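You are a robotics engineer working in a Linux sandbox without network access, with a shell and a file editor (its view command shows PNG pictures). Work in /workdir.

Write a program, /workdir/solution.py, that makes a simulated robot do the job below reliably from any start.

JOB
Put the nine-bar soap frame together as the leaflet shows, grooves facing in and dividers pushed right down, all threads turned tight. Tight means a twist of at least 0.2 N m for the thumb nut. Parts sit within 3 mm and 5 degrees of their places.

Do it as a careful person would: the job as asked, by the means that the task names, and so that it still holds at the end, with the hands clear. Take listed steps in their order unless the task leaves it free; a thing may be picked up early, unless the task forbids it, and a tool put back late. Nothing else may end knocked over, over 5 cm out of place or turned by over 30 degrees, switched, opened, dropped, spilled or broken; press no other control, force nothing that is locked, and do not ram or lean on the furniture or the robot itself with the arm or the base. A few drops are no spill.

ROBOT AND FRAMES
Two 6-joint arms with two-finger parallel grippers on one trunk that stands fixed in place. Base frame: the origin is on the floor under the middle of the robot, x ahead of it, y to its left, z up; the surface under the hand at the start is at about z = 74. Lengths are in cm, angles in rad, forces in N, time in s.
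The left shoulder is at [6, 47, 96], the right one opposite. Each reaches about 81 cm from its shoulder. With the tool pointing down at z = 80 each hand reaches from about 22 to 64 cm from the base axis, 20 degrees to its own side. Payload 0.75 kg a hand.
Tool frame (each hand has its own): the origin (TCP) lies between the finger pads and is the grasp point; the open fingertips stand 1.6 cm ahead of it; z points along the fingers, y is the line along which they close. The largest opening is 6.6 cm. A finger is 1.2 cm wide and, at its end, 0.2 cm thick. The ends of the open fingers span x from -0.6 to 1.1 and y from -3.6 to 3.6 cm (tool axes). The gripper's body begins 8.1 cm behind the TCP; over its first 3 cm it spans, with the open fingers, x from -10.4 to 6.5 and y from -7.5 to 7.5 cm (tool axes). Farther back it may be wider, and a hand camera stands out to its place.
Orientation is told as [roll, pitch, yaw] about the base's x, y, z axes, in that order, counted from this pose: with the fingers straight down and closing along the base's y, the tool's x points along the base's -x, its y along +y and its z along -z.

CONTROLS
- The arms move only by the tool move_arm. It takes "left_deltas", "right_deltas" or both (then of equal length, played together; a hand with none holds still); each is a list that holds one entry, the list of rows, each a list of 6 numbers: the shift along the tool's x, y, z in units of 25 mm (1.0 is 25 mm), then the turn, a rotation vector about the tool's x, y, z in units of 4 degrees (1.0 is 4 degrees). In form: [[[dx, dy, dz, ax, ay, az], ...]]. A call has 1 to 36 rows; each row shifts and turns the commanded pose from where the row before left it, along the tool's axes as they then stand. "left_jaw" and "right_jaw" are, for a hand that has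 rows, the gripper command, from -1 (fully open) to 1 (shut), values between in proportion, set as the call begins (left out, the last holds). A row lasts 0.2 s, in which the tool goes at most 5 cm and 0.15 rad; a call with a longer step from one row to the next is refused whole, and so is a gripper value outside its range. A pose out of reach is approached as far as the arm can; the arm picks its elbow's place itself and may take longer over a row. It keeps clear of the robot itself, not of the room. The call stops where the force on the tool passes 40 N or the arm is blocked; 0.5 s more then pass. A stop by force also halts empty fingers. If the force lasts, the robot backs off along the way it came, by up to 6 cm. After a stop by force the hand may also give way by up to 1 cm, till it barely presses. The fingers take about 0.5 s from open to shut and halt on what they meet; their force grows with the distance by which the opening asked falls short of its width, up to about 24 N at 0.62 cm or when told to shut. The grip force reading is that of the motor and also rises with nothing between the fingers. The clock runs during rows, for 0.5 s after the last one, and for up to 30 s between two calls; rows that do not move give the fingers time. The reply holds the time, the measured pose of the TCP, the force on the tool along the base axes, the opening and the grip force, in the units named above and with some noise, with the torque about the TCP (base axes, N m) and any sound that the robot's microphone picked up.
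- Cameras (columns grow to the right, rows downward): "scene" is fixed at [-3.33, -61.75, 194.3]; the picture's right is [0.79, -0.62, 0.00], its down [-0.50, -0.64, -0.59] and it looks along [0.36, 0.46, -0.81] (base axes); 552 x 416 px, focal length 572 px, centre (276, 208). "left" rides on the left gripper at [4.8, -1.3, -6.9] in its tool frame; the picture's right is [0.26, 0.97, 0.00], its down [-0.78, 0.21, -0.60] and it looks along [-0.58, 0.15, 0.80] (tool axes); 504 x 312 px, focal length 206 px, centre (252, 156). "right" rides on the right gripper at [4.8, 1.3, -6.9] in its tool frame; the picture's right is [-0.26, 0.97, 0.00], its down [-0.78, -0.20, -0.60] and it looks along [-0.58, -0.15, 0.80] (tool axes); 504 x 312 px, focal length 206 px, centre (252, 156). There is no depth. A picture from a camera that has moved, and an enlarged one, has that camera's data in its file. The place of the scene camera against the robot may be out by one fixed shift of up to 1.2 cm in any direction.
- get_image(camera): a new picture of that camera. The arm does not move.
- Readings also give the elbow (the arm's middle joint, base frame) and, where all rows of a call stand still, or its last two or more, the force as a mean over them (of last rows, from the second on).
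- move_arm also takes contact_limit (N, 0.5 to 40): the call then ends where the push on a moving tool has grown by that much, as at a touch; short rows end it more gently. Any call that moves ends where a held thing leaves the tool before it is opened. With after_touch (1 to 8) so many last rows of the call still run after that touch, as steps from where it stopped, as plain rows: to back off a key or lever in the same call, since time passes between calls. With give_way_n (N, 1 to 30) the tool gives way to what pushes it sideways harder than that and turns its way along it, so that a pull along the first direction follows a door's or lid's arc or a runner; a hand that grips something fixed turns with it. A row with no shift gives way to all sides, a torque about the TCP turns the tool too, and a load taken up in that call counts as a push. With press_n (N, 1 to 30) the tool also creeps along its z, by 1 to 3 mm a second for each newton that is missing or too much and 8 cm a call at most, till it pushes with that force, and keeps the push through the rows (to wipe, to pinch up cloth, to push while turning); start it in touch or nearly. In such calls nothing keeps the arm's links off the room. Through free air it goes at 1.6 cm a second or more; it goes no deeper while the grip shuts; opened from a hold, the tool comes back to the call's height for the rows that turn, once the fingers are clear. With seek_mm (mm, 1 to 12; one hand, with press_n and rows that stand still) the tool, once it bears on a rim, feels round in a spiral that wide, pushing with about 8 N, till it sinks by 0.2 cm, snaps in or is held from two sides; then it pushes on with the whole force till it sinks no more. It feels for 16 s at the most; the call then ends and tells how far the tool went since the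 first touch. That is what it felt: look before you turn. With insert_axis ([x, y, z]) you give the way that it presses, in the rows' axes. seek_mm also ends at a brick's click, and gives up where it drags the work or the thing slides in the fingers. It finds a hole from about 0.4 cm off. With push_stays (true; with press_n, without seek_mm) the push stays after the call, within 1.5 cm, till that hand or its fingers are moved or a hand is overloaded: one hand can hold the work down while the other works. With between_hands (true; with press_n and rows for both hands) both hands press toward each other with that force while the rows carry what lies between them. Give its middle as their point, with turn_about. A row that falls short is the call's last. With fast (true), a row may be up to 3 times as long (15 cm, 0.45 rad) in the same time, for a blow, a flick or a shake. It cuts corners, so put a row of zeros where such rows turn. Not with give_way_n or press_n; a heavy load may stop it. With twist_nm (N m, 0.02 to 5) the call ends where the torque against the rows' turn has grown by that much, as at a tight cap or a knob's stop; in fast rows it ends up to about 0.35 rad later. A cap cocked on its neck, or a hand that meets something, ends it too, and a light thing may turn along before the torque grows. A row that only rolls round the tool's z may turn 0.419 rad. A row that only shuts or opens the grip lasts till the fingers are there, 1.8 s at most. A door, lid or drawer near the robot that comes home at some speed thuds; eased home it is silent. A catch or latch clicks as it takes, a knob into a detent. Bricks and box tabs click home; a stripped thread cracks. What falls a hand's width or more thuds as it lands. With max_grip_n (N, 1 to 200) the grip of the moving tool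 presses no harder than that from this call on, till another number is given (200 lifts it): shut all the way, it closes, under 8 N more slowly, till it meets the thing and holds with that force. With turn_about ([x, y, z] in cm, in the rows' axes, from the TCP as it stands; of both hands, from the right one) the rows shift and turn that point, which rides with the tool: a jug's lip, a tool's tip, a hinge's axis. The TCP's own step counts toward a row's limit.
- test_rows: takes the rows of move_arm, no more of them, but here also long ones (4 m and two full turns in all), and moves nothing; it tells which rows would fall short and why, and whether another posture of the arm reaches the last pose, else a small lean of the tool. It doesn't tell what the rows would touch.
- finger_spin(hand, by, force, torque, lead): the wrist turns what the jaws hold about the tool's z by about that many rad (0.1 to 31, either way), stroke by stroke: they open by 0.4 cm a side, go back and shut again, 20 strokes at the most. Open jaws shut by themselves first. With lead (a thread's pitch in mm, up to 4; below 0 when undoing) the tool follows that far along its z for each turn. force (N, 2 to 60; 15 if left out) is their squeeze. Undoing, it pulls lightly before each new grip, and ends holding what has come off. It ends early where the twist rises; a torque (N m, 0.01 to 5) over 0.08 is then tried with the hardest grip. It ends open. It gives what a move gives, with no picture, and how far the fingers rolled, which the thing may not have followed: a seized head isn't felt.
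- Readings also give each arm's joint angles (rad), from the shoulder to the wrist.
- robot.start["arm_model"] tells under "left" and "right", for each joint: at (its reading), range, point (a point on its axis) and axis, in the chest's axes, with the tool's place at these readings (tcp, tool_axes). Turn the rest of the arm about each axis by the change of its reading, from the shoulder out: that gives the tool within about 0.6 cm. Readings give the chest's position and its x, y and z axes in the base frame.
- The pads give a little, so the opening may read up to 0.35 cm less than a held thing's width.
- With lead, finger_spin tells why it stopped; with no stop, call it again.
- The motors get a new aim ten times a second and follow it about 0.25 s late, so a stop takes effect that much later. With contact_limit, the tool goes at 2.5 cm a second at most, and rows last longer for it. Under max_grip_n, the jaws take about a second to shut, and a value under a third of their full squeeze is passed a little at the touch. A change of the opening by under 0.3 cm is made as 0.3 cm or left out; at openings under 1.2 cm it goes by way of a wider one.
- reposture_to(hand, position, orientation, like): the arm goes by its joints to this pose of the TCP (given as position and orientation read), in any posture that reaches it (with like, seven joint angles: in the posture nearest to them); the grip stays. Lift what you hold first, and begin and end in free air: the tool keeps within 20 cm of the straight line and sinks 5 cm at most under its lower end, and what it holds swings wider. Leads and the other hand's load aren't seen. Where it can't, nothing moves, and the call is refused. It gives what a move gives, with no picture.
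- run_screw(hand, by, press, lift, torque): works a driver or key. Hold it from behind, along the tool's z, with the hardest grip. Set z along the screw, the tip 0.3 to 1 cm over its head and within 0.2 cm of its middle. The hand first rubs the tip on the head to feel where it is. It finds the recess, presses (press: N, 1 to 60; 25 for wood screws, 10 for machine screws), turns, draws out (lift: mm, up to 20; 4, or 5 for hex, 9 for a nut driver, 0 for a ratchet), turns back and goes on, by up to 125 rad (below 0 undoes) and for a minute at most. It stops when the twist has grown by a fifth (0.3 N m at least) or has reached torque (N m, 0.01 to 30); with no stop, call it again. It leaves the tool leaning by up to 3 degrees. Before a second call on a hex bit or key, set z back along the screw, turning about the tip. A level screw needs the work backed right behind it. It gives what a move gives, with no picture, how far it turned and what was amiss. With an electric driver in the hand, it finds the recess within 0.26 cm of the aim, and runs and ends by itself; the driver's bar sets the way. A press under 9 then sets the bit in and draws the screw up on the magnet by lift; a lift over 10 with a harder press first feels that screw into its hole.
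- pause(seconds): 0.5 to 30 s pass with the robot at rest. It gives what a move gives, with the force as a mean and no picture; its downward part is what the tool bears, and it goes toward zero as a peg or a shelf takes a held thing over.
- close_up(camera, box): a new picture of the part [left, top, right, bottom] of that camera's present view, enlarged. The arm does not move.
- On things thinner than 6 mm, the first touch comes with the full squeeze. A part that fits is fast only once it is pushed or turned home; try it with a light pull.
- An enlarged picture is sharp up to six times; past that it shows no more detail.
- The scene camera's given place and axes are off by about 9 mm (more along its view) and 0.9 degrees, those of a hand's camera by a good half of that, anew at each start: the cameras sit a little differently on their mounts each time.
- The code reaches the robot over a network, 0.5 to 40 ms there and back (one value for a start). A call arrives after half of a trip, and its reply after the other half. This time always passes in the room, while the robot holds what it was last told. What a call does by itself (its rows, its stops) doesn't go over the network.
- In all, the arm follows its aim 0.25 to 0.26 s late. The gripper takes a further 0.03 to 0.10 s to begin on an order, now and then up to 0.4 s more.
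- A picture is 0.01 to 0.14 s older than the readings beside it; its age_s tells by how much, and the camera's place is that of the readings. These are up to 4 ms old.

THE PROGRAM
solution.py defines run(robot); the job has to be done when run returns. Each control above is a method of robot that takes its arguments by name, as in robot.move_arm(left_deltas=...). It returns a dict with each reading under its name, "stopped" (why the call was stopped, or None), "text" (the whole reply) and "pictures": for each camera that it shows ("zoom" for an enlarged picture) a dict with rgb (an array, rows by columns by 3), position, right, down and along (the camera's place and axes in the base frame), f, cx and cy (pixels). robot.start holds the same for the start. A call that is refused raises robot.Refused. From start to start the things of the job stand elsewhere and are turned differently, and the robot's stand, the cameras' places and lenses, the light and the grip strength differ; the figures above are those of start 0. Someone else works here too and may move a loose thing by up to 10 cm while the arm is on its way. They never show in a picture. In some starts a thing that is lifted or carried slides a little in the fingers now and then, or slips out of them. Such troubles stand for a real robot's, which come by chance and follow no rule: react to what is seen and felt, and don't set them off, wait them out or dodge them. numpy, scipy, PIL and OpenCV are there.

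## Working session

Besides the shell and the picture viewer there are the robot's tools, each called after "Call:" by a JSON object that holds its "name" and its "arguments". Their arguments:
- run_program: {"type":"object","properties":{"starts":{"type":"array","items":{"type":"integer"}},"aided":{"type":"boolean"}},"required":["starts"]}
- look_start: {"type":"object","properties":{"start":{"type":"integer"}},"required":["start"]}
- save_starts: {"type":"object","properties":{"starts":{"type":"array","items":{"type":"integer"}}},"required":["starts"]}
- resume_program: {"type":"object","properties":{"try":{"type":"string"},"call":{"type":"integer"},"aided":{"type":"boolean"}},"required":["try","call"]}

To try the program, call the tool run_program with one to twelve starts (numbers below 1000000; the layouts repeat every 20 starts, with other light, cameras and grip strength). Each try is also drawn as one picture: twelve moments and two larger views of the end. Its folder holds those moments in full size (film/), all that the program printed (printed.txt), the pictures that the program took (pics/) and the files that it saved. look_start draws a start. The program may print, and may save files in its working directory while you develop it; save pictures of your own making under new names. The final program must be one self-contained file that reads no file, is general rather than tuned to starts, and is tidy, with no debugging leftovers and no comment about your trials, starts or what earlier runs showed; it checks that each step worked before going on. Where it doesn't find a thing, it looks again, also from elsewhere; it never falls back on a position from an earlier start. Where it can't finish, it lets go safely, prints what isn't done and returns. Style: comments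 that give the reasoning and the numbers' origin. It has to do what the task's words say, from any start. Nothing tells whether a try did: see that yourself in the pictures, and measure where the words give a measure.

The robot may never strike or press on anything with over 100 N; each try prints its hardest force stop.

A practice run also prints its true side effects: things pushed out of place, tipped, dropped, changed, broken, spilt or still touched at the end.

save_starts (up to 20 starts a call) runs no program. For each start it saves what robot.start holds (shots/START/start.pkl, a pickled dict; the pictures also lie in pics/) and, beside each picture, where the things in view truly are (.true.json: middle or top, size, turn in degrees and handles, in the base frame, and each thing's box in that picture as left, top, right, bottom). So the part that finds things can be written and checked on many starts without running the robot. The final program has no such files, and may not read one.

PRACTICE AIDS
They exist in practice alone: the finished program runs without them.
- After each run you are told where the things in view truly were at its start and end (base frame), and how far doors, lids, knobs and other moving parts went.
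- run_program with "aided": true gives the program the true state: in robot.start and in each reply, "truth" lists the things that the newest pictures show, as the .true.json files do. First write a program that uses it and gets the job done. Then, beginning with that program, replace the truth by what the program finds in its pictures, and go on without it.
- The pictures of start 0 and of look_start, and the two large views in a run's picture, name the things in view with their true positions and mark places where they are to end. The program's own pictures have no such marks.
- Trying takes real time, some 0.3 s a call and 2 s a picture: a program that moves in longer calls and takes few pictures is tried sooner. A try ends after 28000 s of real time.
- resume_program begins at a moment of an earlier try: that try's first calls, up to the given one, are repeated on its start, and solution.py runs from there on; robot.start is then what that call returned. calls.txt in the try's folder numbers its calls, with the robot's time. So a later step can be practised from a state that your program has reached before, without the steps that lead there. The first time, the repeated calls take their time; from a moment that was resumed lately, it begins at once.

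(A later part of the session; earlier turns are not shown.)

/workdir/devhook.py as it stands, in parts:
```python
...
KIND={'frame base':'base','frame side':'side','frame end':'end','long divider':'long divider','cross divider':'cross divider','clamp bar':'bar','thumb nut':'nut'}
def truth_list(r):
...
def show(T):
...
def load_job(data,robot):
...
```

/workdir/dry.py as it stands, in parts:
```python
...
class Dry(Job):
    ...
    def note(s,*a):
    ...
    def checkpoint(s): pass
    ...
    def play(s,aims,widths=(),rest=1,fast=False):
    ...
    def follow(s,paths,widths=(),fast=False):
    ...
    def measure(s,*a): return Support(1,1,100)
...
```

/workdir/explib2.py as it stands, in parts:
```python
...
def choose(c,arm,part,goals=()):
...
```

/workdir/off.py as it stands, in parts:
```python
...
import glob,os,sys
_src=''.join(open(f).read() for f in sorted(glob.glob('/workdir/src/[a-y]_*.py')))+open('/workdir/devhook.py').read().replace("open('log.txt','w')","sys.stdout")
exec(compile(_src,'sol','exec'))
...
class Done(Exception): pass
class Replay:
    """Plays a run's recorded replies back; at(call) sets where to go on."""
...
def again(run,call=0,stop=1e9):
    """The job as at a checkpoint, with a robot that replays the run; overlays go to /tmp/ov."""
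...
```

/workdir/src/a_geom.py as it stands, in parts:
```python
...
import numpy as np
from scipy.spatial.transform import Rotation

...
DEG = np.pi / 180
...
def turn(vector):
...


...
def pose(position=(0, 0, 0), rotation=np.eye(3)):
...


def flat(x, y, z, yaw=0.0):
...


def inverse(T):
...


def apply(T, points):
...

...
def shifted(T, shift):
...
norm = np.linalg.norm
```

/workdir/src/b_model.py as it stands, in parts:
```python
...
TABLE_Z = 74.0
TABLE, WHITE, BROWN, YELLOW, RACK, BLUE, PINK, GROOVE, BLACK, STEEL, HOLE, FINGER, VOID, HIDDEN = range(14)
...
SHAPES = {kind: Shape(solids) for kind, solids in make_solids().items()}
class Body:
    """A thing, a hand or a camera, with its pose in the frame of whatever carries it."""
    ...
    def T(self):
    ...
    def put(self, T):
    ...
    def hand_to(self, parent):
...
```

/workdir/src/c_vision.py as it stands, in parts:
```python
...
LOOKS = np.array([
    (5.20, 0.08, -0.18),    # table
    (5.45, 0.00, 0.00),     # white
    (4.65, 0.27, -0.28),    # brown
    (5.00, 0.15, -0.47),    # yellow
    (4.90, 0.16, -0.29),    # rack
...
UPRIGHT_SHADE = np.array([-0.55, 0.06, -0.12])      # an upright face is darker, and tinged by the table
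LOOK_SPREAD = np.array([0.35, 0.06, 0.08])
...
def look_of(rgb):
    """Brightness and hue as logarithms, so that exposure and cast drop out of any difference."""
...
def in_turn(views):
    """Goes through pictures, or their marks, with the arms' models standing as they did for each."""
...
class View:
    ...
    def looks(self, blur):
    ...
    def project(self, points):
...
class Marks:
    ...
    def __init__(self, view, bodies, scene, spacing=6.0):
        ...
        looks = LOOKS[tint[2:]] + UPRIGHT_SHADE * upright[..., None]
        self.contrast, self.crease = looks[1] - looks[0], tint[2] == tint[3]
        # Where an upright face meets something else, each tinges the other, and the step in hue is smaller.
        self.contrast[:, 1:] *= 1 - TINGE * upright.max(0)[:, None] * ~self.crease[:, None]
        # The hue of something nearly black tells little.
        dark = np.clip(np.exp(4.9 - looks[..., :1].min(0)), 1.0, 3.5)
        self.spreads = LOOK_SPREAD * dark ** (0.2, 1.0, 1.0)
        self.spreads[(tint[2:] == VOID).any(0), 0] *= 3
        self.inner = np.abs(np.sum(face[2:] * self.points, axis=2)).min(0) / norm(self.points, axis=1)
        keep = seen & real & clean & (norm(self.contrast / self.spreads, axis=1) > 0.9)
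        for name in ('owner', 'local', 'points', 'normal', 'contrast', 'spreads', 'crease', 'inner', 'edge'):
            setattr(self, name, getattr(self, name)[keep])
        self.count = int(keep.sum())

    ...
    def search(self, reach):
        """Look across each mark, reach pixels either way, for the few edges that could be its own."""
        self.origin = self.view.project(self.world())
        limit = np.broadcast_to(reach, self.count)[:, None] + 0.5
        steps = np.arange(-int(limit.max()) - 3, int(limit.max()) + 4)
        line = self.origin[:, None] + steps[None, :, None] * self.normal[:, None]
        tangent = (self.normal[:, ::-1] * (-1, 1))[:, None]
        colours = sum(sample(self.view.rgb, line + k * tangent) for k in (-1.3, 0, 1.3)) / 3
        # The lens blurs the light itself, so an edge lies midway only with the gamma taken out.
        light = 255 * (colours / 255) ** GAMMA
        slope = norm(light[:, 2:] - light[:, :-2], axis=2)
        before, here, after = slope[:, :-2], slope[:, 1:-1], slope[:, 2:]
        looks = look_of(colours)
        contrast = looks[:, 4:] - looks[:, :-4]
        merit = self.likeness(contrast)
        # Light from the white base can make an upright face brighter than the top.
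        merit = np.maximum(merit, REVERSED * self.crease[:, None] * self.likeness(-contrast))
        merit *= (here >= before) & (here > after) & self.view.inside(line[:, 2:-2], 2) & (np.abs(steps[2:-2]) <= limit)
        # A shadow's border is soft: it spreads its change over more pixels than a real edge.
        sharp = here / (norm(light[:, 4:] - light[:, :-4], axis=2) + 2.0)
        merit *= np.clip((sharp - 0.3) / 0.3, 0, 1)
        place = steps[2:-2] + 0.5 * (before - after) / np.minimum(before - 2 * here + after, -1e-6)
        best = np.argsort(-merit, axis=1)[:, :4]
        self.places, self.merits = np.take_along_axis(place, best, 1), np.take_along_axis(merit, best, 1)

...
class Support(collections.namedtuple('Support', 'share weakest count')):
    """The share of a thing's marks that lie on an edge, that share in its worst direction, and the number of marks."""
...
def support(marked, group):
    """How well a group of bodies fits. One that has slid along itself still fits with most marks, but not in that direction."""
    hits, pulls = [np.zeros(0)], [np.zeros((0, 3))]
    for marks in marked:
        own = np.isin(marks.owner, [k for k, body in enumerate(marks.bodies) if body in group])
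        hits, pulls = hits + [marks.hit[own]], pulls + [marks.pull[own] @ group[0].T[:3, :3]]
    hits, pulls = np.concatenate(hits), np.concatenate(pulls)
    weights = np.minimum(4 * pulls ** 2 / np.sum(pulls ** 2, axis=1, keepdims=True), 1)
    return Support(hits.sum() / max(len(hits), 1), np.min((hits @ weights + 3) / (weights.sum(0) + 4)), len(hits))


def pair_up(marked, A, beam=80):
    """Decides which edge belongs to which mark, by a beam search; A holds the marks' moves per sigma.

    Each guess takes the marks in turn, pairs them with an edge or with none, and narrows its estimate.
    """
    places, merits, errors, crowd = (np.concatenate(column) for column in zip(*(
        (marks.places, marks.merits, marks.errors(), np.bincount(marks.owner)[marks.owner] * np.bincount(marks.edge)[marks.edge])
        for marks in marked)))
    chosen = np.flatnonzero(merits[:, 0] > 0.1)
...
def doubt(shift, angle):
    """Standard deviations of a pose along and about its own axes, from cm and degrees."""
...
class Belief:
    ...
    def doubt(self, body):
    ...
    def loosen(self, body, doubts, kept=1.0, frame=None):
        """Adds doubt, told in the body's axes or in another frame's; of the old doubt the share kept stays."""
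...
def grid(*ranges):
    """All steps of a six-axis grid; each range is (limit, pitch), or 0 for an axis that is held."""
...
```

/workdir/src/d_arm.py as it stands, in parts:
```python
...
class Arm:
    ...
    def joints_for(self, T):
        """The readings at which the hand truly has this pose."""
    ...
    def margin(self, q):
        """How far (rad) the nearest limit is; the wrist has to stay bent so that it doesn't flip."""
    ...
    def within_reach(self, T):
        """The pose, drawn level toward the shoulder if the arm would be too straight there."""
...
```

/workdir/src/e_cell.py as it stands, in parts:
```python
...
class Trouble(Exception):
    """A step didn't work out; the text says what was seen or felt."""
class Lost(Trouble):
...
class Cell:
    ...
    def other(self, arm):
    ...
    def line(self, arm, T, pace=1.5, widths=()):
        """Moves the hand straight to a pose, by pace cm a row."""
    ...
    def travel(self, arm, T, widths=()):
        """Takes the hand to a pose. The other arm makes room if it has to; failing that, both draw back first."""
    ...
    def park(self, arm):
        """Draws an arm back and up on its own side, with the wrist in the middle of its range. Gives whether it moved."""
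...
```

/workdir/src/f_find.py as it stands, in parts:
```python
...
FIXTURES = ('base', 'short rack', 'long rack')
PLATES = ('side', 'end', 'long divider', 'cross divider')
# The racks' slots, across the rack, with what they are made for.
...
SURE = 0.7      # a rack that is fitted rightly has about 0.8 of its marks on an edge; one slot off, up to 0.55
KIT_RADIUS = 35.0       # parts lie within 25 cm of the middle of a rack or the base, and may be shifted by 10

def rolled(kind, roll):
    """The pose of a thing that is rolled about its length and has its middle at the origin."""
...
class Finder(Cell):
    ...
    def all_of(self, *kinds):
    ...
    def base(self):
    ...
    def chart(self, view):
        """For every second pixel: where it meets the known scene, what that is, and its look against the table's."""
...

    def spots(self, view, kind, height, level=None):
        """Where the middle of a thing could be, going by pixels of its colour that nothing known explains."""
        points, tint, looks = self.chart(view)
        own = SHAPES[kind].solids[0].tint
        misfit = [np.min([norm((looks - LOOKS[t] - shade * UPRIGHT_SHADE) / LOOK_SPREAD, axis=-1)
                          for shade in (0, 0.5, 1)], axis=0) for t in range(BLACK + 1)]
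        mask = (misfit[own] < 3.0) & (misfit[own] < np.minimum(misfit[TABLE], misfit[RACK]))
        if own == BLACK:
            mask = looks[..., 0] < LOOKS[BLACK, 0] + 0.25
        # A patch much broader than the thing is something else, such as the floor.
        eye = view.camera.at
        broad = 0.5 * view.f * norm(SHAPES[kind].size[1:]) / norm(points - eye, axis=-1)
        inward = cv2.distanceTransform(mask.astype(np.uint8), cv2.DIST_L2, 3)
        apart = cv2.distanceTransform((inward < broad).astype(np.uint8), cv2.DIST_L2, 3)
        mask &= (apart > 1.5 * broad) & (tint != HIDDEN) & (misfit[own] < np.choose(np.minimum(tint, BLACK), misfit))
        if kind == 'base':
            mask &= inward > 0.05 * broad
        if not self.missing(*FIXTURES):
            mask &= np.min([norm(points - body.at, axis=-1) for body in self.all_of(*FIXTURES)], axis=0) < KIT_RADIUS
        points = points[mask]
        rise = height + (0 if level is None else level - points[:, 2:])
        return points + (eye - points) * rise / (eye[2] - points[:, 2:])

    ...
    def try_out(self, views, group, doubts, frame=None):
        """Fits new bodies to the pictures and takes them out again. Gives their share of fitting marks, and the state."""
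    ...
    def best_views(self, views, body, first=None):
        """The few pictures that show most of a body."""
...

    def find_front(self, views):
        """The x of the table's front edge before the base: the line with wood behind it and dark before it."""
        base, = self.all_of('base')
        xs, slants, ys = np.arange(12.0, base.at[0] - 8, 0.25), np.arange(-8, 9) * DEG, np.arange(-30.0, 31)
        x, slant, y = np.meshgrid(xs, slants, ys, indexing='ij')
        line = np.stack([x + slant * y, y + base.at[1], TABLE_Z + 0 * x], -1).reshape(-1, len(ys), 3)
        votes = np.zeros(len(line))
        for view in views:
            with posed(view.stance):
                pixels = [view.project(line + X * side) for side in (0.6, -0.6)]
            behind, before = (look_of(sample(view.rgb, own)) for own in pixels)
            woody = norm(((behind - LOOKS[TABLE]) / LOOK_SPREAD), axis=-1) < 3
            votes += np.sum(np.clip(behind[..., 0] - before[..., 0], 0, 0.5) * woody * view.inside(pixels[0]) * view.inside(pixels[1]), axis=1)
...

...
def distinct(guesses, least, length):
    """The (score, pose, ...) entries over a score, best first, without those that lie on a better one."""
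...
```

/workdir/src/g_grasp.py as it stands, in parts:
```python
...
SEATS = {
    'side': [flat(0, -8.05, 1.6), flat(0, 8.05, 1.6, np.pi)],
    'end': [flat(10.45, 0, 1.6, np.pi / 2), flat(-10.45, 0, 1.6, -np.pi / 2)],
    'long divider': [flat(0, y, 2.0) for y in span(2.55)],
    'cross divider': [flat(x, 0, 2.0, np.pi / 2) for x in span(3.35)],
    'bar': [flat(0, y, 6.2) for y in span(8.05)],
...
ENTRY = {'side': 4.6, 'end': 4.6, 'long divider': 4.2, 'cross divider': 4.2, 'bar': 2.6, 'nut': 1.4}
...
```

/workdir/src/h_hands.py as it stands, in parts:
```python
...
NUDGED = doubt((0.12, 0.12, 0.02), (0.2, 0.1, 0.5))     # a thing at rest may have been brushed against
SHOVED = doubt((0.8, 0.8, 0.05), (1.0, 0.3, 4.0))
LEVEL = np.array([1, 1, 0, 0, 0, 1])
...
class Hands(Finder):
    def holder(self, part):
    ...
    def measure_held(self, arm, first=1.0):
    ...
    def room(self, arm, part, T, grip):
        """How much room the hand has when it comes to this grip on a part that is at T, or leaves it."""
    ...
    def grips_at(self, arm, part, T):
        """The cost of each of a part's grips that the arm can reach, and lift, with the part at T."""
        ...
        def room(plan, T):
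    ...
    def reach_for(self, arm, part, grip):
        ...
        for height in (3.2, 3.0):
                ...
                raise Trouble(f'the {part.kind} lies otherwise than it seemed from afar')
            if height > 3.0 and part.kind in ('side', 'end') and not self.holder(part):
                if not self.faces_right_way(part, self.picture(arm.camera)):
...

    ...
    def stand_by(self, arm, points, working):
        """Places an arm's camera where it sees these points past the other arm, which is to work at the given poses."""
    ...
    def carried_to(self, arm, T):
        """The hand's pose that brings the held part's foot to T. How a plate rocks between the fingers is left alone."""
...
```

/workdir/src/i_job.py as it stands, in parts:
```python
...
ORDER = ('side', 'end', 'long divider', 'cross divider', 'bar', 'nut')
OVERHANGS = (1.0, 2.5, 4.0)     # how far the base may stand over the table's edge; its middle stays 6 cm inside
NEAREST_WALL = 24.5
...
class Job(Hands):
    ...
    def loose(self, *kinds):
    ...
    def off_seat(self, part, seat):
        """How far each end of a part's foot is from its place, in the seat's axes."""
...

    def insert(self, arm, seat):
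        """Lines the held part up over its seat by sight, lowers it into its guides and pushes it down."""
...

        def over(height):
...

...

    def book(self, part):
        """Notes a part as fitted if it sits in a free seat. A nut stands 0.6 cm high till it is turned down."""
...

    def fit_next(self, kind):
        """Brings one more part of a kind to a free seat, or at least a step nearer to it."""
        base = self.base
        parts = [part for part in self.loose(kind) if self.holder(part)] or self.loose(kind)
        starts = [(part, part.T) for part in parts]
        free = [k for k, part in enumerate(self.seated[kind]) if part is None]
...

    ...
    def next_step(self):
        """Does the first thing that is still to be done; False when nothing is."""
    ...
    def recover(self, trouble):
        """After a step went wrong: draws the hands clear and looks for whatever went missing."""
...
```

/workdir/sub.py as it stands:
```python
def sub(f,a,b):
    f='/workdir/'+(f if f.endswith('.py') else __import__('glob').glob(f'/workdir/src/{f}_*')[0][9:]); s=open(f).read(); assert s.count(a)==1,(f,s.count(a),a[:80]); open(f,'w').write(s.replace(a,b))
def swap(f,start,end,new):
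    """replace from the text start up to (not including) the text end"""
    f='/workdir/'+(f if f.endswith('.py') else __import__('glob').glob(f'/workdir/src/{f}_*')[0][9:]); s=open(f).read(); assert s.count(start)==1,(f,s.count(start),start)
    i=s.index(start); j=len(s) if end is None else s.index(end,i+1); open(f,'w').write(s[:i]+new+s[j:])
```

```bash
cd /workdir && python3 - <<'E'
from sub import *
sub('c',"""        self.inner = np.abs(np.sum(face[2:] * self.points, axis=2)).min(0) / norm(self.points, axis=1)
""","""        # A face that is seen at less than 15 degrees mirrors its surroundings, and its edges show only half the time.
        grazing = np.abs(np.sum(face[2:] * self.points, axis=2)).min(0) / norm(self.points, axis=1)
        self.plain = np.interp(grazing, (0.2, 0.35), (0.3, 1.0))
""")
sub('c',"'crease', 'inner', 'edge'","'crease', 'plain', 'edge'")
sub('c',"""        looks = look_of(colours)
        contrast = looks[:, 4:] - looks[:, :-4]
""","""        looks = look_of(colours)
        # Where the picture is nearly black on both sides, a missing edge says little as well.
        self.weight = self.plain * np.clip(colours[:, np.abs(steps) <= 3].mean(-1).max(1) / 60, 0.3, 1)
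        contrast = looks[:, 4:] - looks[:, :-4]
""")
swap('c',"    hits, pulls = [np.zeros(0)], [np.zeros((0, 3))]","def pair_up","""    rows = [np.zeros((0, 5))]
    for marks in marked:
        own = np.isin(marks.owner, [k for k, body in enumerate(marks.bodies) if body in group])
        rows.append(np.c_[marks.hit, marks.weight, marks.pull @ group[0].T[:3, :3]][own])
    hits, weight, pulls = np.split(np.vstack(rows), (1, 2), axis=1)
    by_axis = weight * np.minimum(4 * pulls ** 2 / np.sum(pulls ** 2, axis=1, keepdims=True), 1)
    weakest = np.min((np.sum(hits * by_axis, axis=0) + 3) / (by_axis.sum(0) + 4))
    return Support(np.sum(hits * weight) / max(weight.sum(), 1), weakest, len(hits))


""")
sub('h',"SHOVED = doubt((0.8, 0.8, 0.05), (1.0, 0.3, 4.0))","SHOVED = doubt((0.8, 0.8, 0.05), (3.0, 0.3, 4.0))        # or pushed; a plate may lean over in its slot")
sub('i',"OVERHANGS = (1.0, 2.5, 4.0)     # how far the base may stand over the table's edge; its middle stays 6 cm inside",
 "OVERHANGS = (1.0, 2.0, 3.0)     # how far the base may stand over the table's edge; from 3.7 cm on it tilts by a degree")
swap('i',"    def insert(self, arm, seat):","    def book(self, part):",'''    def over(self, arm, seat, height):
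        """The hand's pose at which the held part hangs so high over a seat."""
        return self.carried_to(arm, self.base.T @ pose(height * Z) @ seat)

    def line_up(self, arm, seat):
        """Looks and corrects till the held part hangs level, 7 mm over its guides, and a new look changes nothing."""
        part, height = arm.held, ENTRY[arm.held.kind] + 0.7
        self.belief.loosen(self.base, NUDGED * (1, 1, 0, 0, 0, 0.5))
        for _ in range(4):
            before = self.off_seat(part, seat)
            self.measure_held(arm)
            miss = self.off_seat(part, seat)
            self.note('over', part.kind, miss.ravel())
            if arm.margin(arm.joints_for(self.over(arm, seat, 0))) < 0 or self.room(arm, part, self.base.T @ seat, arm.grip) < -0.2:
                raise Trouble(f'the {part.kind} has turned in the fingers so that it cannot be put in')
            if np.abs(miss - before)[:, :2].max() < 0.15 and np.abs(miss - height * Z).max() < 0.5:
                break
            self.line(arm, self.over(arm, seat, height), 1.0)

    def enter(self, arm, seat):
        """Lowers the held part past the chamfers of its guides. Gives whether both its ends are seen to be in."""
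        part, entry = arm.held, ENTRY[arm.held.kind]
        inside = entry - (0.45 if part.kind == 'nut' else 0.9)
        # The joints stick and slip by a millimetre, so the part only starts down while the readings have it in line.
        for _ in range(16):
            miss = self.off_seat(part, seat)
            self.note('servo', miss.ravel())
            height, in_line = miss[:, 2].min(), np.abs(miss[:, :2]).max() < 0.09
            if miss[:, 2].max() < inside:
                break
            aim = height - 0.5 if in_line or height < entry + 0.15 else entry + 0.4
            self.follow({arm: [arm.joints_for(self.over(arm, seat, aim))]})
        self.measure_held(arm, 2.5)
        miss = self.off_seat(part, seat)
        self.note('entered', miss.ravel())
        return miss[:, 2].max() < inside + 0.2 and np.ptp(miss[:, 2]) < 0.35 and np.abs(miss[:, :2]).max() < 0.3

    def push_home(self, arm, seat):
        """Lowers the held part along its guides and pushes it down. Gives whether it got there.

        If one end catches, the part turns between the fingertips and wedges, some 2 cm short and 0.5 cm to one side.
        """
        part = arm.held
        if part.kind == 'nut':
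            self.line(arm, self.over(arm, seat, 0.5), 0.5)
            return True
        self.line(arm, self.over(arm, seat, -0.4), 0.7)
        if self.off_seat(part, seat)[:, 2].min() < 1.0:
            # The arm is a spring of 3 to 20 N per cm, by its posture: aiming 1.3 cm deeper is a firm, safe push.
            self.play({arm: [arm.joints_for(self.over(arm, seat, -depth)) for depth in (0.8, 1.3, 1.3, 1.3, 0.6, 0.0)]})
        self.note('down', self.off_seat(part, seat).ravel())
        if np.abs(self.off_seat(part, seat)).max() > 0.35:
            self.measure(part, 2.5)
            self.note('down seen', self.off_seat(part, seat).ravel())
        return np.abs(self.off_seat(part, seat)[:, 2]).max() < 0.35

    def insert(self, arm, seat):
        """Brings the held part into its seat. Where it catches, it is drawn out and lined up anew."""
        part, entry = arm.held, ENTRY[arm.held.kind]
        # A wall has guides on its outer side only, and its foot can catch on them; so it enters a little farther in.
        way_in = seat @ pose(0.12 * Y * (part.kind in WALLS))
        arm.goal = self.over(arm, seat, 0)
        self.travel(arm, arm.within_reach(self.over(arm, seat, entry + 3.0)))
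        guides = apply(self.base.T @ pose(entry * Z) @ seat, part.shape.corners)
        self.stand_by(self.other(arm), guides, [self.over(arm, seat, height) for height in (entry + 0.7, entry + 3.0, 0)])
        for _ in range(4):
            self.line_up(arm, way_in)
            if self.enter(arm, way_in) and self.push_home(arm, seat):
                return
            self.line(arm, shifted(arm.hand.T, (entry + 1.5 - self.off_seat(part, seat)[:, 2].min()) * Z), 1.0)
        raise Trouble(f'the {part.kind} does not go down between its guides')

''')
sub('f',"PLATES = ('side', 'end', 'long divider', 'cross divider')","WALLS = ('side', 'end')\nPLATES = (*WALLS, 'long divider', 'cross divider')")
sub('h',"part.kind in ('side', 'end') and not self.holder(part)","part.kind in WALLS and not self.holder(part)")
sub('i',"""        parts = [part for part in self.loose(kind) if self.holder(part)] or self.loose(kind)
""","""        # A part that lies in or on the frame would be in the way of the others, so it comes first.
        parts = [part for part in self.loose(kind) if self.holder(part)] or [
            part for part in self.loose(kind) if np.all(np.abs(apply(inverse(base.T), part.middle)[:2]) < base.shape.high[:2])
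        ] or self.loose(kind)
""")
E
cat > /tmp/p.py <<'E'
import sys;sys.argv=['x']
from dry import *
for st,bx,by,yaw,k,sg in ((2,38.5,-2.2,-91,1,1),(2,38.5,-2.2,-91,1,-1),(2,38.5,-2.2,-91,0,1),(0,37.5,1.5,180,0,1),(0,37.5,1.5,180,1,-1)):
    j=Dry(st);j.base.put(flat(bx,by,74,yaw*DEG))
    p=j.all_of('side')[0];p.hand_to(None);p.put(j.base.T@SEATS['side'][k]@pose(2.45*Z,turn(Y*sg*8.4*DEG)))
    print(p.middle)
    for arm in j.arms:
        j.park(arm)
    for arm in j.arms:
        c=j.grips_at(arm,p,p.T)
        g=j.grips_at(arm,p,j.base.T@SEATS['side'][k])
        print(arm.name,len(c),len(g),[(round(x.cost+c[x],1),round(j.room(arm,p,p.T,x),2),x in g) for x in sorted(c,key=lambda x:x.cost+c[x])[:4]])
    try: j.fit_next('side')
    except Trouble as e: print(e)
    print(j.out)
E
OPENBLAS_NUM_THREADS=1 python3 - < /tmp/p.py
```

```text
[46.55 -2.   80.33]
left 110 74 [(np.float64(1.4), np.float64(3.4), False), (np.float64(1.5), np.float64(3.05), False), (np.float64(1.6), np.float64(2.48), False), (np.float64(1.6), np.float64(3.46), False)]
right 83 131 [(np.float64(2.2), np.float64(4.72), True), (np.float64(2.4), np.float64(4.21), True), (np.float64(2.4), np.float64(4.51), True), (np.float64(2.4), np.float64(4.69), True)]
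['plan side right 2.4 True [-2.76  0.    4.26] [178.25   0.    25.05]']
[46.54 -2.68 80.33]
left 37 74 [(np.float64(4.9), np.float64(3.57), True), (np.float64(4.9), np.float64(3.41), True), (np.float64(5.0), np.float64(4.19), True), (np.float64(5.0), np.float64(3.43), True)]
right 172 131 [(np.float64(0.3), np.float64(4.04), False), (np.float64(0.4), np.float64(3.84), True), (np.float64(0.5), np.float64(4.08), True), (np.float64(0.6), np.float64(4.13), False)]
['plan side right 0.5 True [-0.56  0.    4.27] [179.56   0.    12.56]']
[30.45 -2.4  80.33]
left 173 226 [(np.float64(0.3), np.float64(4.81), True), (np.float64(0.4), np.float64(4.95), True), (np.float64(0.6), np.float64(4.81), True), (np.float64(0.6), np.float64(4.66), True)]
right 297 271 [(np.float64(0.0), np.float64(4.21), True), (np.float64(0.1), np.float64(4.41), True), (np.float64(0.1), np.float64(4.11), True), (np.float64(0.3), np.float64(4.31), True)]
['plan side right 0.0 True [-0.35  0.    4.25] [180.   0.   0.]']
[37.16  9.55 80.33]
left 329 314 [(np.float64(0.0), np.float64(4.21), True), (np.float64(0.1), np.float64(4.41), True), (np.float64(0.2), np.float64(4.11), True), (np.float64(0.2), np.float64(4.31), True)]
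right 24 8 [(np.float64(6.7), np.float64(-0.18), False), (np.float64(7.1), np.float64(-0.8), False), (np.float64(7.3), np.float64(1.51), False), (np.float64(7.8), np.float64(-1.42), False)]
['plan side left 0.1 True [-0.35  0.    4.25] [180.   0.   0.]']
[37.16 -6.55 80.33]
left 95 65 [(np.float64(2.1), np.float64(3.05), False), (np.float64(2.1), np.float64(2.58), False), (np.float64(2.2), np.float64(3.46), False), (np.float64(2.3), np.float64(3.4), False)]
right 313 293 [(np.float64(0.0), np.float64(4.21), True), (np.float64(0.2), np.float64(4.41), True), (np.float64(0.2), np.float64(4.11), True), (np.float64(0.2), np.float64(4.31), True)]
['plan side right 0.1 True [0.35 0.   4.25] [  0. 180.   0.]']
```

```bash
cd /workdir && sed -i "s#glob.glob('/workdir/src/\[a-y\]_\*.py')#glob.glob(os.environ.get('SRC','/workdir/src')+'/[a-y]_*.py')#" off.py && head -4 off.py && cat > t12.py <<'E'
# t12.py run ck: replays one step with the run's code, saves the state at its trouble, then recovers verbosely
from off import *
import off
run,c=sys.argv[1],int(sys.argv[2])
j=again(run,c)
try: j.next_step()
except Trouble as e:
    print('TROUBLE',e);j.lost=getattr(e,'part',None);j.checkpoint();os.system(f'cp /tmp/ov/ck{NCALL[0]:04d}.bin {j.robot.dir}/tr{NCALL[0]:04d}.bin')
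    Cell.verbose=True
    j.recover(e)
    for p in j.loose(*ORDER[:1]): print(p,p.middle,p.T[:3,:3])
E
SRC=/workdir/old/src_0745 OPENBLAS_NUM_THREADS=1 timeout 560 python3 t12.py 030_start102 109 2>&1 | tail -60 | cut -c1-200
```

```text
# offline: load a checkpoint as `job`
import glob,os,sys
_src=''.join(open(f).read() for f in sorted(glob.glob(os.environ.get('SRC','/workdir/src')+'/[a-y]_*.py')))+open('/workdir/devhook.py').read().replace("open('log.txt','w')","sys.stdout")
exec(compile(_src,'sol','exec'))
[132 5s] servo [-0.13 -0.08  4.21 -0.13 -0.09  4.28]
[133 5s] servo [-0.1  -0.02  3.89 -0.1  -0.05  3.96]
[136 7s] judged {base: array([  0.91,   0.88, 569.  ]), side: array([  0.91,   0.72, 299.  ])}
[136 7s] entered [-0.15 -0.04  3.71 -0.15 -0.08  4.23]
[138 7s] stopped: stopped in row 4 (left hand): the force on the tool passed its limit at 40 N (the readings are from after the stop); the commanded pose is now the measured one
[138 7s] down [-0.42 -0.43  1.75 -0.41 -0.34  2.33]
[144 9s] wider base [  0.36   0.34 654.  ] [  0.88   0.87 685.  ]
[144 11s] judged {base: array([  0.88,   0.87, 685.  ]), side: array([  0.35,   0.25, 306.  ])}
TROUBLE a side is not where it was
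[144 11s] checkpoint t 275.6
       right [  0.75   0.7  430.  ]
       right [  0.69   0.6  461.  ]
       right [  0.62   0.58 478.  ]
       scene [  0.54   0.48 904.  ]
       scene [  0.54   0.48 904.  ]
[156 33s] refind base [0.55, np.float64(0.71), np.float64(0.7), np.float64(0.7), np.float64(0.7)]
  guess side 0.45 [46.1  -8.56 81.07]
    side [81. 43. 23. 36.] [130. 205. 126. 147.] 0.0 [46.61 -8.91 80.5 ] [0. 0. 1.] 95.3414088224011
    side [ 92. 124.  70.  73.] [145. 214. 136. 126.] 0.57 [45.99 -8.84 81.67] [-0.01  0.19  0.98] 89.14366737468237
    side [16. 16.  5.  3.] [127. 246. 147. 129.] 0.0 [46.1  -8.56 81.07] [1.   0.07 0.  ] 93.7513460224633
    side [6. 8. 3. 0.] [ 82. 165.  81.  70.] 0.0 [46.1  -8.56 81.07] [-1.   -0.07  0.  ] 93.7513460224633
    side [47. 35. 32. 33.] [141. 236. 159. 152.] 0.0 [45.5  -8.54 81.24] [0.45 0.07 0.89] 95.05188108046377
    side [35. 10.  6.  2.] [ 67. 111.  80.  61.] 0.0 [46.53 -8.26 80.77] [-0.84 -0.02  0.54] 92.98151367453264
    side [68. 84. 32. 70.] [ 93. 143. 174.  99.] 0.49 [46.18 -9.55 81.41] [ 0.02 -0.14 -0.99] 90.62759805421173
  guess side 0.41 [48.64 -2.23 76.28]
    side [ 69. 134.  35.  14.] [123. 225. 158. 117.] 0.4 [46.73 -3.05 78.82] [-0.01 -0.    1.  ] 93.21677016630876
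    side [ 1.  0. 49. 30.] [43. 69. 90. 76.] 0.0 [49.87 -2.28 75.26] [-0.32  0.13  0.94] 90.7427476213462
    side [31. 32. 66.  4.] [141. 236. 135. 107.] 0.0 [48.54 -2.27 76.24] [ 0.94  0.09 -0.33] 95.74955126683174
    side [21. 23. 62.  6.] [ 83. 146.  77.  61.] 0.0 [48.95 -2.25 75.77] [-0.94 -0.05  0.33] 93.77334260785459
    side [49. 80. 27. 12.] [107. 163. 103.  92.] 0.0 [46.73 -3.36 76.79] [0.42 0.04 0.9 ] 92.69662268587344
    side [24.  8. 11.  2.] [ 61. 119.  64.  62.] 0.0 [49.05 -1.68 76.01] [-0.7  -0.06  0.71] 92.98915477937355
    side [37. 63. 15.  3.] [61. 93. 60. 70.] 0.0 [47.8  -1.78 75.71] [ 0.05 -0.05 -1.  ] 92.07378463745333
  guess side 0.4 [ 48.23 -12.87  75.87]
    side [53. 10. 27.  9.] [94. 73. 51. 49.] 0.0 [ 48.3  -11.9   75.59] [-0.  0.  1.] 93.18673921633983
    side [50. 29. 24.  3.] [89. 69. 38. 48.] 0.0 [ 48.49 -12.46  75.96] [-0.13  0.13  0.98] 90.3771194223627
    side [60.  1. 16.  0.] [133. 107.  52.  37.] 0.0 [ 47.43 -13.03  75.47] [ 0.98  0.04 -0.2 ] 92.76674671114027
    side [4. 5. 2. 0.] [18. 65.  5. 16.] 0.0 [ 47.31 -13.    75.78] [-0.93 -0.05 -0.35] 92.96205364156646
    side [39.  3. 18.  0.] [63. 82. 32. 26.] 0.0 [ 47.47 -12.2   74.96] [0.9  0.06 0.43] 92.55330390259985
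    side [63.  0. 23.  4.] [91. 51. 46. 38.] 0.0 [ 48.16 -12.91  76.18] [-0.63 -0.04  0.78] 93.25639805372772
    side [53.  5. 22.  8.] [88. 71. 43. 46.] 0.0 [ 48.63 -12.68  74.85] [ 0.   -0.02 -1.  ] 92.94473205293154
  guess side 0.38 [46.47  4.45 80.42]
    side [48. 31. 32. 24.] [ 69. 243. 174.  93.] 0.0 [46.55  4.34 80.71] [ 0.01 -0.    1.  ] 86.02761348502248
    side [51. 36. 28. 20.] [ 69. 253. 175.  96.] 0.0 [46.54  4.25 80.77] [0.04 0.01 1.  ] 86.2830273596267
    side [ 4. 16. 27.  8.] [ 94. 248. 174. 106.] 0.0 [46.47  4.45 80.42] [ 1.   -0.07  0.  ] 86.19872054119335
    side [ 3. 14. 15.  3.] [ 59. 166. 117.  62.] 0.0 [46.47  4.45 80.42] [-1.    0.07  0.  ] 86.19872054119335
    side [20. 26. 30. 28.] [ 31. 260. 183. 136.] 0.0 [45.78  4.51 81.09] [ 0.36 -0.03  0.93] 86.51370040983188
    side [ 6. 75.  9. 30.] [ 61. 131.  83.  73.] 0.0 [45.93  3.57 80.03] [-0.61  0.05  0.79] 91.49114049079105
    side [54. 97. 74. 58.] [ 81. 170. 120. 100.] 0.59 [46.09  3.27 79.46] [-0.   -0.18 -0.98] 89.54545888362694
  guess side 0.36 [46.1  13.16 79.09]
    side [16. 13. 18. 13.] [27. 98. 82. 63.] 0.0 [46.61 13.22 79.07] [0. 0. 1.] 86.15417976766138
    side [23. 27. 26. 28.] [ 32. 108.  86.  70.] 0.0 [45.44 12.47 78.1 ] [0.28 0.14 0.95] 90.11322590393729
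    side [12.  5.  7. 10.] [ 20. 105.  77.  79.] 0.0 [46.86 14.38 79.17] [0.87 0.04 0.5 ] 90.70218821457603
    side [11.  3.  5. 22.] [20. 76. 41. 59.] 0.0 [46.41 13.06 79.63] [-0.6  -0.09 -0.8 ] 91.1553173221144
    side [13.  0.  4. 14.] [27. 80. 64. 71.] 0.0 [46.51 13.13 79.01] [ 0.67 -0.    0.75] 88.17588365384111
    side [ 1.  6. 10. 13.] [31. 66. 51. 69.] 0.0 [46.1  13.16 79.09] [-0.71  0.01  0.71] 89.06350951684747
    side [ 7. 21. 14. 21.] [ 16. 104.  78.  82.] 0.0 [45.78 13.08 79.17] [-0.35  0.02 -0.94] 86.80620450623071
[156 69s] relocated side []
side [46.09  3.08 79.47] [[ 0.01  1.    0.  ]
 [ 0.98 -0.01 -0.18]
 [-0.18  0.   -0.98]]
```

```bash
cd /workdir && export OPENBLAS_NUM_THREADS=1; sed -i 's/    Cell.verbose=True/    if "-v" not in sys.argv: sys.exit()\n    Cell.verbose=True/' t12.py; SRC=/workdir/old/src_0745 python3 t12.py 030_start117 60 2>&1 | tail -1; SRC=/workdir/old/src_0745 python3 t12.py 030_start111 93 2>&1 | tail -1;  ls runs/030*/tr*; python3 - <<'E'
from sub import *
swap('f',"    def spots(self, view, kind, height, level=None):","        # A patch much broader",'''    def colour_of(self, view, kind):
        """The chart's points; which of them are searched, which have a kind's colour, and which have it unexplained."""
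        points, tint, looks = self.chart(view)
        own = SHAPES[kind].solids[0].tint
        misfit = [np.min([norm((looks - LOOKS[t] - shade * UPRIGHT_SHADE) / LOOK_SPREAD, axis=-1)
                          for shade in (0, 0.5, 1)], axis=0) for t in range(BLACK + 1)]
        coloured = (misfit[own] < 3.0) & (misfit[own] < np.minimum(misfit[TABLE], misfit[RACK]))
        if own == BLACK:
            coloured = looks[..., 0] < LOOKS[BLACK, 0] + 0.25
        return points, coloured, coloured & (tint != HIDDEN) & (misfit[own] < np.choose(np.minimum(tint, BLACK), misfit))

    def spots(self, view, kind, height, level=None):
        """Where the middle of a thing could be, going by pixels of its colour that nothing known explains."""
        points, coloured, mask = self.colour_of(view, kind)
''')
sub('f',"inward = cv2.distanceTransform(mask.astype(np.uint8), cv2.DIST_L2, 3)","inward = cv2.distanceTransform(coloured.astype(np.uint8), cv2.DIST_L2, 3)")
sub('f',"        mask &= (apart > 1.5 * broad) & (tint != HIDDEN) & (misfit[own] < np.choose(np.minimum(tint, BLACK), misfit))\n","        mask &= apart > 1.5 * broad\n")
sub('f','''"""The chart's points; which of them are searched, which have a kind's colour, and which have it unexplained."""''','''"""The chart's points, which of them have the colour of a kind of thing, and which have it unexplained."""''')
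sub('f',"    def find_front(self, views):",'''    def hull(self, views, kind, low):
        """For a block of cells over the table, -1 to 1: how well the pictures agree that a part of this kind is there."""
        cells = low + CELL * np.moveaxis(np.indices(BLOCK), 0, -1).reshape(-1, 3)
        votes, count = np.zeros(len(cells)), 1.0
        for view in in_turn(views):
            points, coloured, unexplained = self.colour_of(view, kind)
            # The chart has every second pixel, from the fifth on.
            pixels = np.round(view.project(cells) / 2 - 2).astype(int)
            shown = np.all((pixels >= 0) & (pixels < coloured.shape[::-1]), axis=1)
            x, y = (pixels * shown[:, None]).T
            shown &= norm(cells - view.camera.at, axis=1) < norm(points - view.camera.at, axis=-1)[y, x] + CELL
            vote = cv2.dilate(np.where(unexplained, 1.0, np.where(coloured, 0.3, -1.0)), np.ones((2, 2)))
            votes, count = votes + shown * vote[y, x], count + shown
        return (votes / count).reshape(BLOCK)

    def find_fallen(self, views, kind, near):
        """Looks for a plate or a bar at any slant: its model is fitted into its colour's hull, and then to the edges."""
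        shape, rng = SHAPES[kind], np.random.default_rng(0)
        low = np.r_[near[:2] - CELL * np.array(BLOCK[:2]) / 2, TABLE_Z + 0.15]
        hull = np.pad(self.hull(views, kind, low), 1, constant_values=-1)
        points = grid((0.47, 0.094), (0.3, 0.6), (0.42, 0.28), 0, 0, 0)[:, :3] * shape.size

        def fill(middles, axes):
            cells = (middles[:, None] + points @ axes.as_matrix().transpose(0, 2, 1) - low) / CELL + 1
            return map_coordinates(hull, np.moveaxis(cells, -1, 0), order=1, mode='nearest').mean(1)

        likely = np.argwhere(hull > 0.6 * max(hull.max(), 0.1))
        if not len(likely):
            return
        # Many poses at random; then the better ones are shaken, less and less, and keep what fills the hull better.
        middles = low + CELL * (rng.choice(likely, 60000) - 1)
        axes = Rotation.from_euler('ZYX', np.c_[rng.uniform(0, np.pi, (60000, 2)), rng.normal(0, 0.25, 60000)][:, (0, 2, 1)])
        for count, shake in zip((1500, 500, 200, 100, 50, 50), 1.2 * 0.65 ** np.arange(6)):
            scores = fill(middles, axes)
            best = np.argsort(-scores)[:count]
            middles, axes, scores = middles[best], axes[best], scores[best]
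            for _ in range(12):
                steps = shake * rng.normal(size=(count, 6)) * (1.5, 0.5, 0.5, 0.4, 1.2 / shape.size[0], 1.2 / shape.size[0])
                moved, turned = middles + axes.apply(steps[:, :3]), axes * Rotation.from_rotvec(steps[:, 3:])
                better = (new := fill(moved, turned)) > scores
                middles[better], axes[better], scores[better] = moved[better], turned[better], new[better]
        trials = []
        for score, T in distinct([(score, pose(middle, R)) for score, middle, R in zip(scores, middles, axes.as_matrix())], 0.1, 0)[:2]:
            if self.verbose: print('  hull', kind, round(score, 2), show(T))
            for flip in FLIPS[kind]:
                body = Body(kind, T @ pose(rotation=turn(np.pi * flip)) @ rolled(kind, 0))
                trials.append(self.try_out(self.best_views(views, body), [body], [doubt((0.7, 0.3, 0.3), (10, 2.5, 2.5))], T))
        return max(trials, key=cost_of, default=None)

    def find_front(self, views):''')
sub('f',"KIT_RADIUS = 35.0 ","CELL, BLOCK = 0.4, (140, 140, 32)     # a fallen part is looked for within 28 cm, and up to 13 cm over the table\n# Half turns that leave a part's outline as it is, but not its grooves, slots and chamfers.\nFLIPS = {'side': (0 * X, X, Y, Z), 'end': (0 * X, X, Y, Z), 'long divider': (0 * X, X), 'cross divider': (0 * X, X), 'bar': (0 * X,)}\nKIT_RADIUS = 35.0 ")
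sub('a',"from scipy.spatial.transform","from scipy.ndimage import map_coordinates\nfrom scipy.spatial.transform")
E
cat > t13.py <<'E'
# t13.py run trouble-call ...: relocation with the hull finder only
from off import *
import off
for a in sys.argv[1:]:
    run,c=a.split(':');r=Replay(run);os.chdir('/tmp/ov');j=load_job(open(f'{r.dir}/tr{int(c):04d}.bin','rb').read(),r)
    def stock(s,views):
        Cell.verbose=True;t0=time.time()
        f=s.find_fallen(views,j.lost.kind,j.lost.middle);print('took',time.time()-t0)
        if f: print(round(f[0],2))
        for t in truth_list(s.last):
            if KIND.get(t['name'])==j.lost.kind: print(t['centre'],t['yaw'],t['tilt'])
        Cell.verbose=False
        raise Done()
    Job.take_stock=stock;Job.refind=lambda *a:0
    try: j.recover(Lost(j.lost))
    except Done as e: print(e)
E
python3 t13.py 030_start102:144 030_start117:99 030_start111:128 2>&1 | cut -c1-200
```

```text
[99 12s] checkpoint t 195.9
[128 12s] checkpoint t 245.8
runs/030_start102/tr0144.bin
runs/030_start111/tr0128.bin
runs/030_start117/tr0099.bin
  hull side 0.69 [45.96 -2.45 82.48] [117.4  118.97   0.63]
    side [132.  76. 104.  93.] [165. 108. 125. 119.] 0.77 [46.03 -2.2  80.47] [ 0.01 -0.18 -0.98] 89.56168840274607
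    side [189. 133.  24.  19.] [240. 181. 119. 103.] 0.56 [45.53 -2.1  81.49] [-0.03  0.19  0.98] 89.12457320703606
    side [136.  69. 112.  95.] [169. 101. 122. 115.] 0.8 [46.05 -2.09 80.43] [-0.01  0.18  0.98] -90.55546823721602
    side [206. 156.  98.  86.] [241. 177. 116. 110.] 0.83 [46.04 -2.13 80.49] [ 0.01 -0.18 -0.98] -90.43982042605047
took 3.742351531982422
0.83
[46.5, -2.4, 80.3] -91.0 10
[30.4, -2.2, 77.9] 89.0 0

  hull side 0.39 [ 37.45 -23.68  80.39] [-0.37 31.38 36.6 ]
    side [13.] [90.] 0.0 [ 37.45 -23.68  80.39] [0.48 0.17 0.86] 40.26067360518209
    side [13.] [100.] 0.0 [ 37.45 -23.68  80.39] [-0.48 -0.17 -0.86] 40.26067360518209
    side [14.] [103.] 0.0 [ 37.45 -23.68  80.39] [-0.48 -0.17 -0.86] -139.7393263948179
    side [13.] [98.] 0.0 [ 37.45 -23.68  80.39] [0.48 0.17 0.86] -139.7393263948179
  hull side 0.35 [ 39.76 -21.55  80.47] [155.82  53.11 -37.78]
    side [4.] [41.] 0.0 [ 39.76 -21.55  80.47] [-0.35 -0.32 -0.88] 37.02449978976925
    side [3.] [38.] 0.0 [ 39.76 -21.55  80.47] [0.35 0.32 0.88] 37.02449978976925
    side [2.] [38.] 0.0 [ 39.76 -21.55  80.47] [0.35 0.32 0.88] -142.97550021023076
    side [6.] [48.] 0.0 [ 39.76 -21.55  80.47] [-0.35 -0.32 -0.88] -142.97550021023073
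took 1.4236955642700195
0.0
[54.8, 31.9, 77.1] -91.0 0
[31.2, -2.5, 80.4] 89.0 9

  hull side 0.65 [46.56 -3.65 82.21] [113.04 114.49  10.47]
    side [163.  60.  91.  93.] [186. 115. 111. 113.] 0.76 [46.47 -3.54 80.54] [ 0.01 -0.16 -0.99] 88.90415301061465
    side [233. 133.  58. 124.] [265. 153.  98. 135.] 0.83 [46.55 -3.46 80.49] [-0.01  0.17  0.98] 88.54500855169657
    side [164.  62.  96.  92.] [185. 106. 109. 104.] 0.81 [46.49 -3.56 80.54] [-0.01  0.16  0.99] -91.08266862140947
    side [239. 144.  65. 128.] [269. 163. 105. 141.] 0.84 [46.5  -3.46 80.5 ] [ 0.01 -0.17 -0.99] -91.38344180934457
took 3.020740032196045
0.84
[46.4, -3.3, 80.4] -91.0 10
[30.2, -2.9, 77.9] 89.0 0
```

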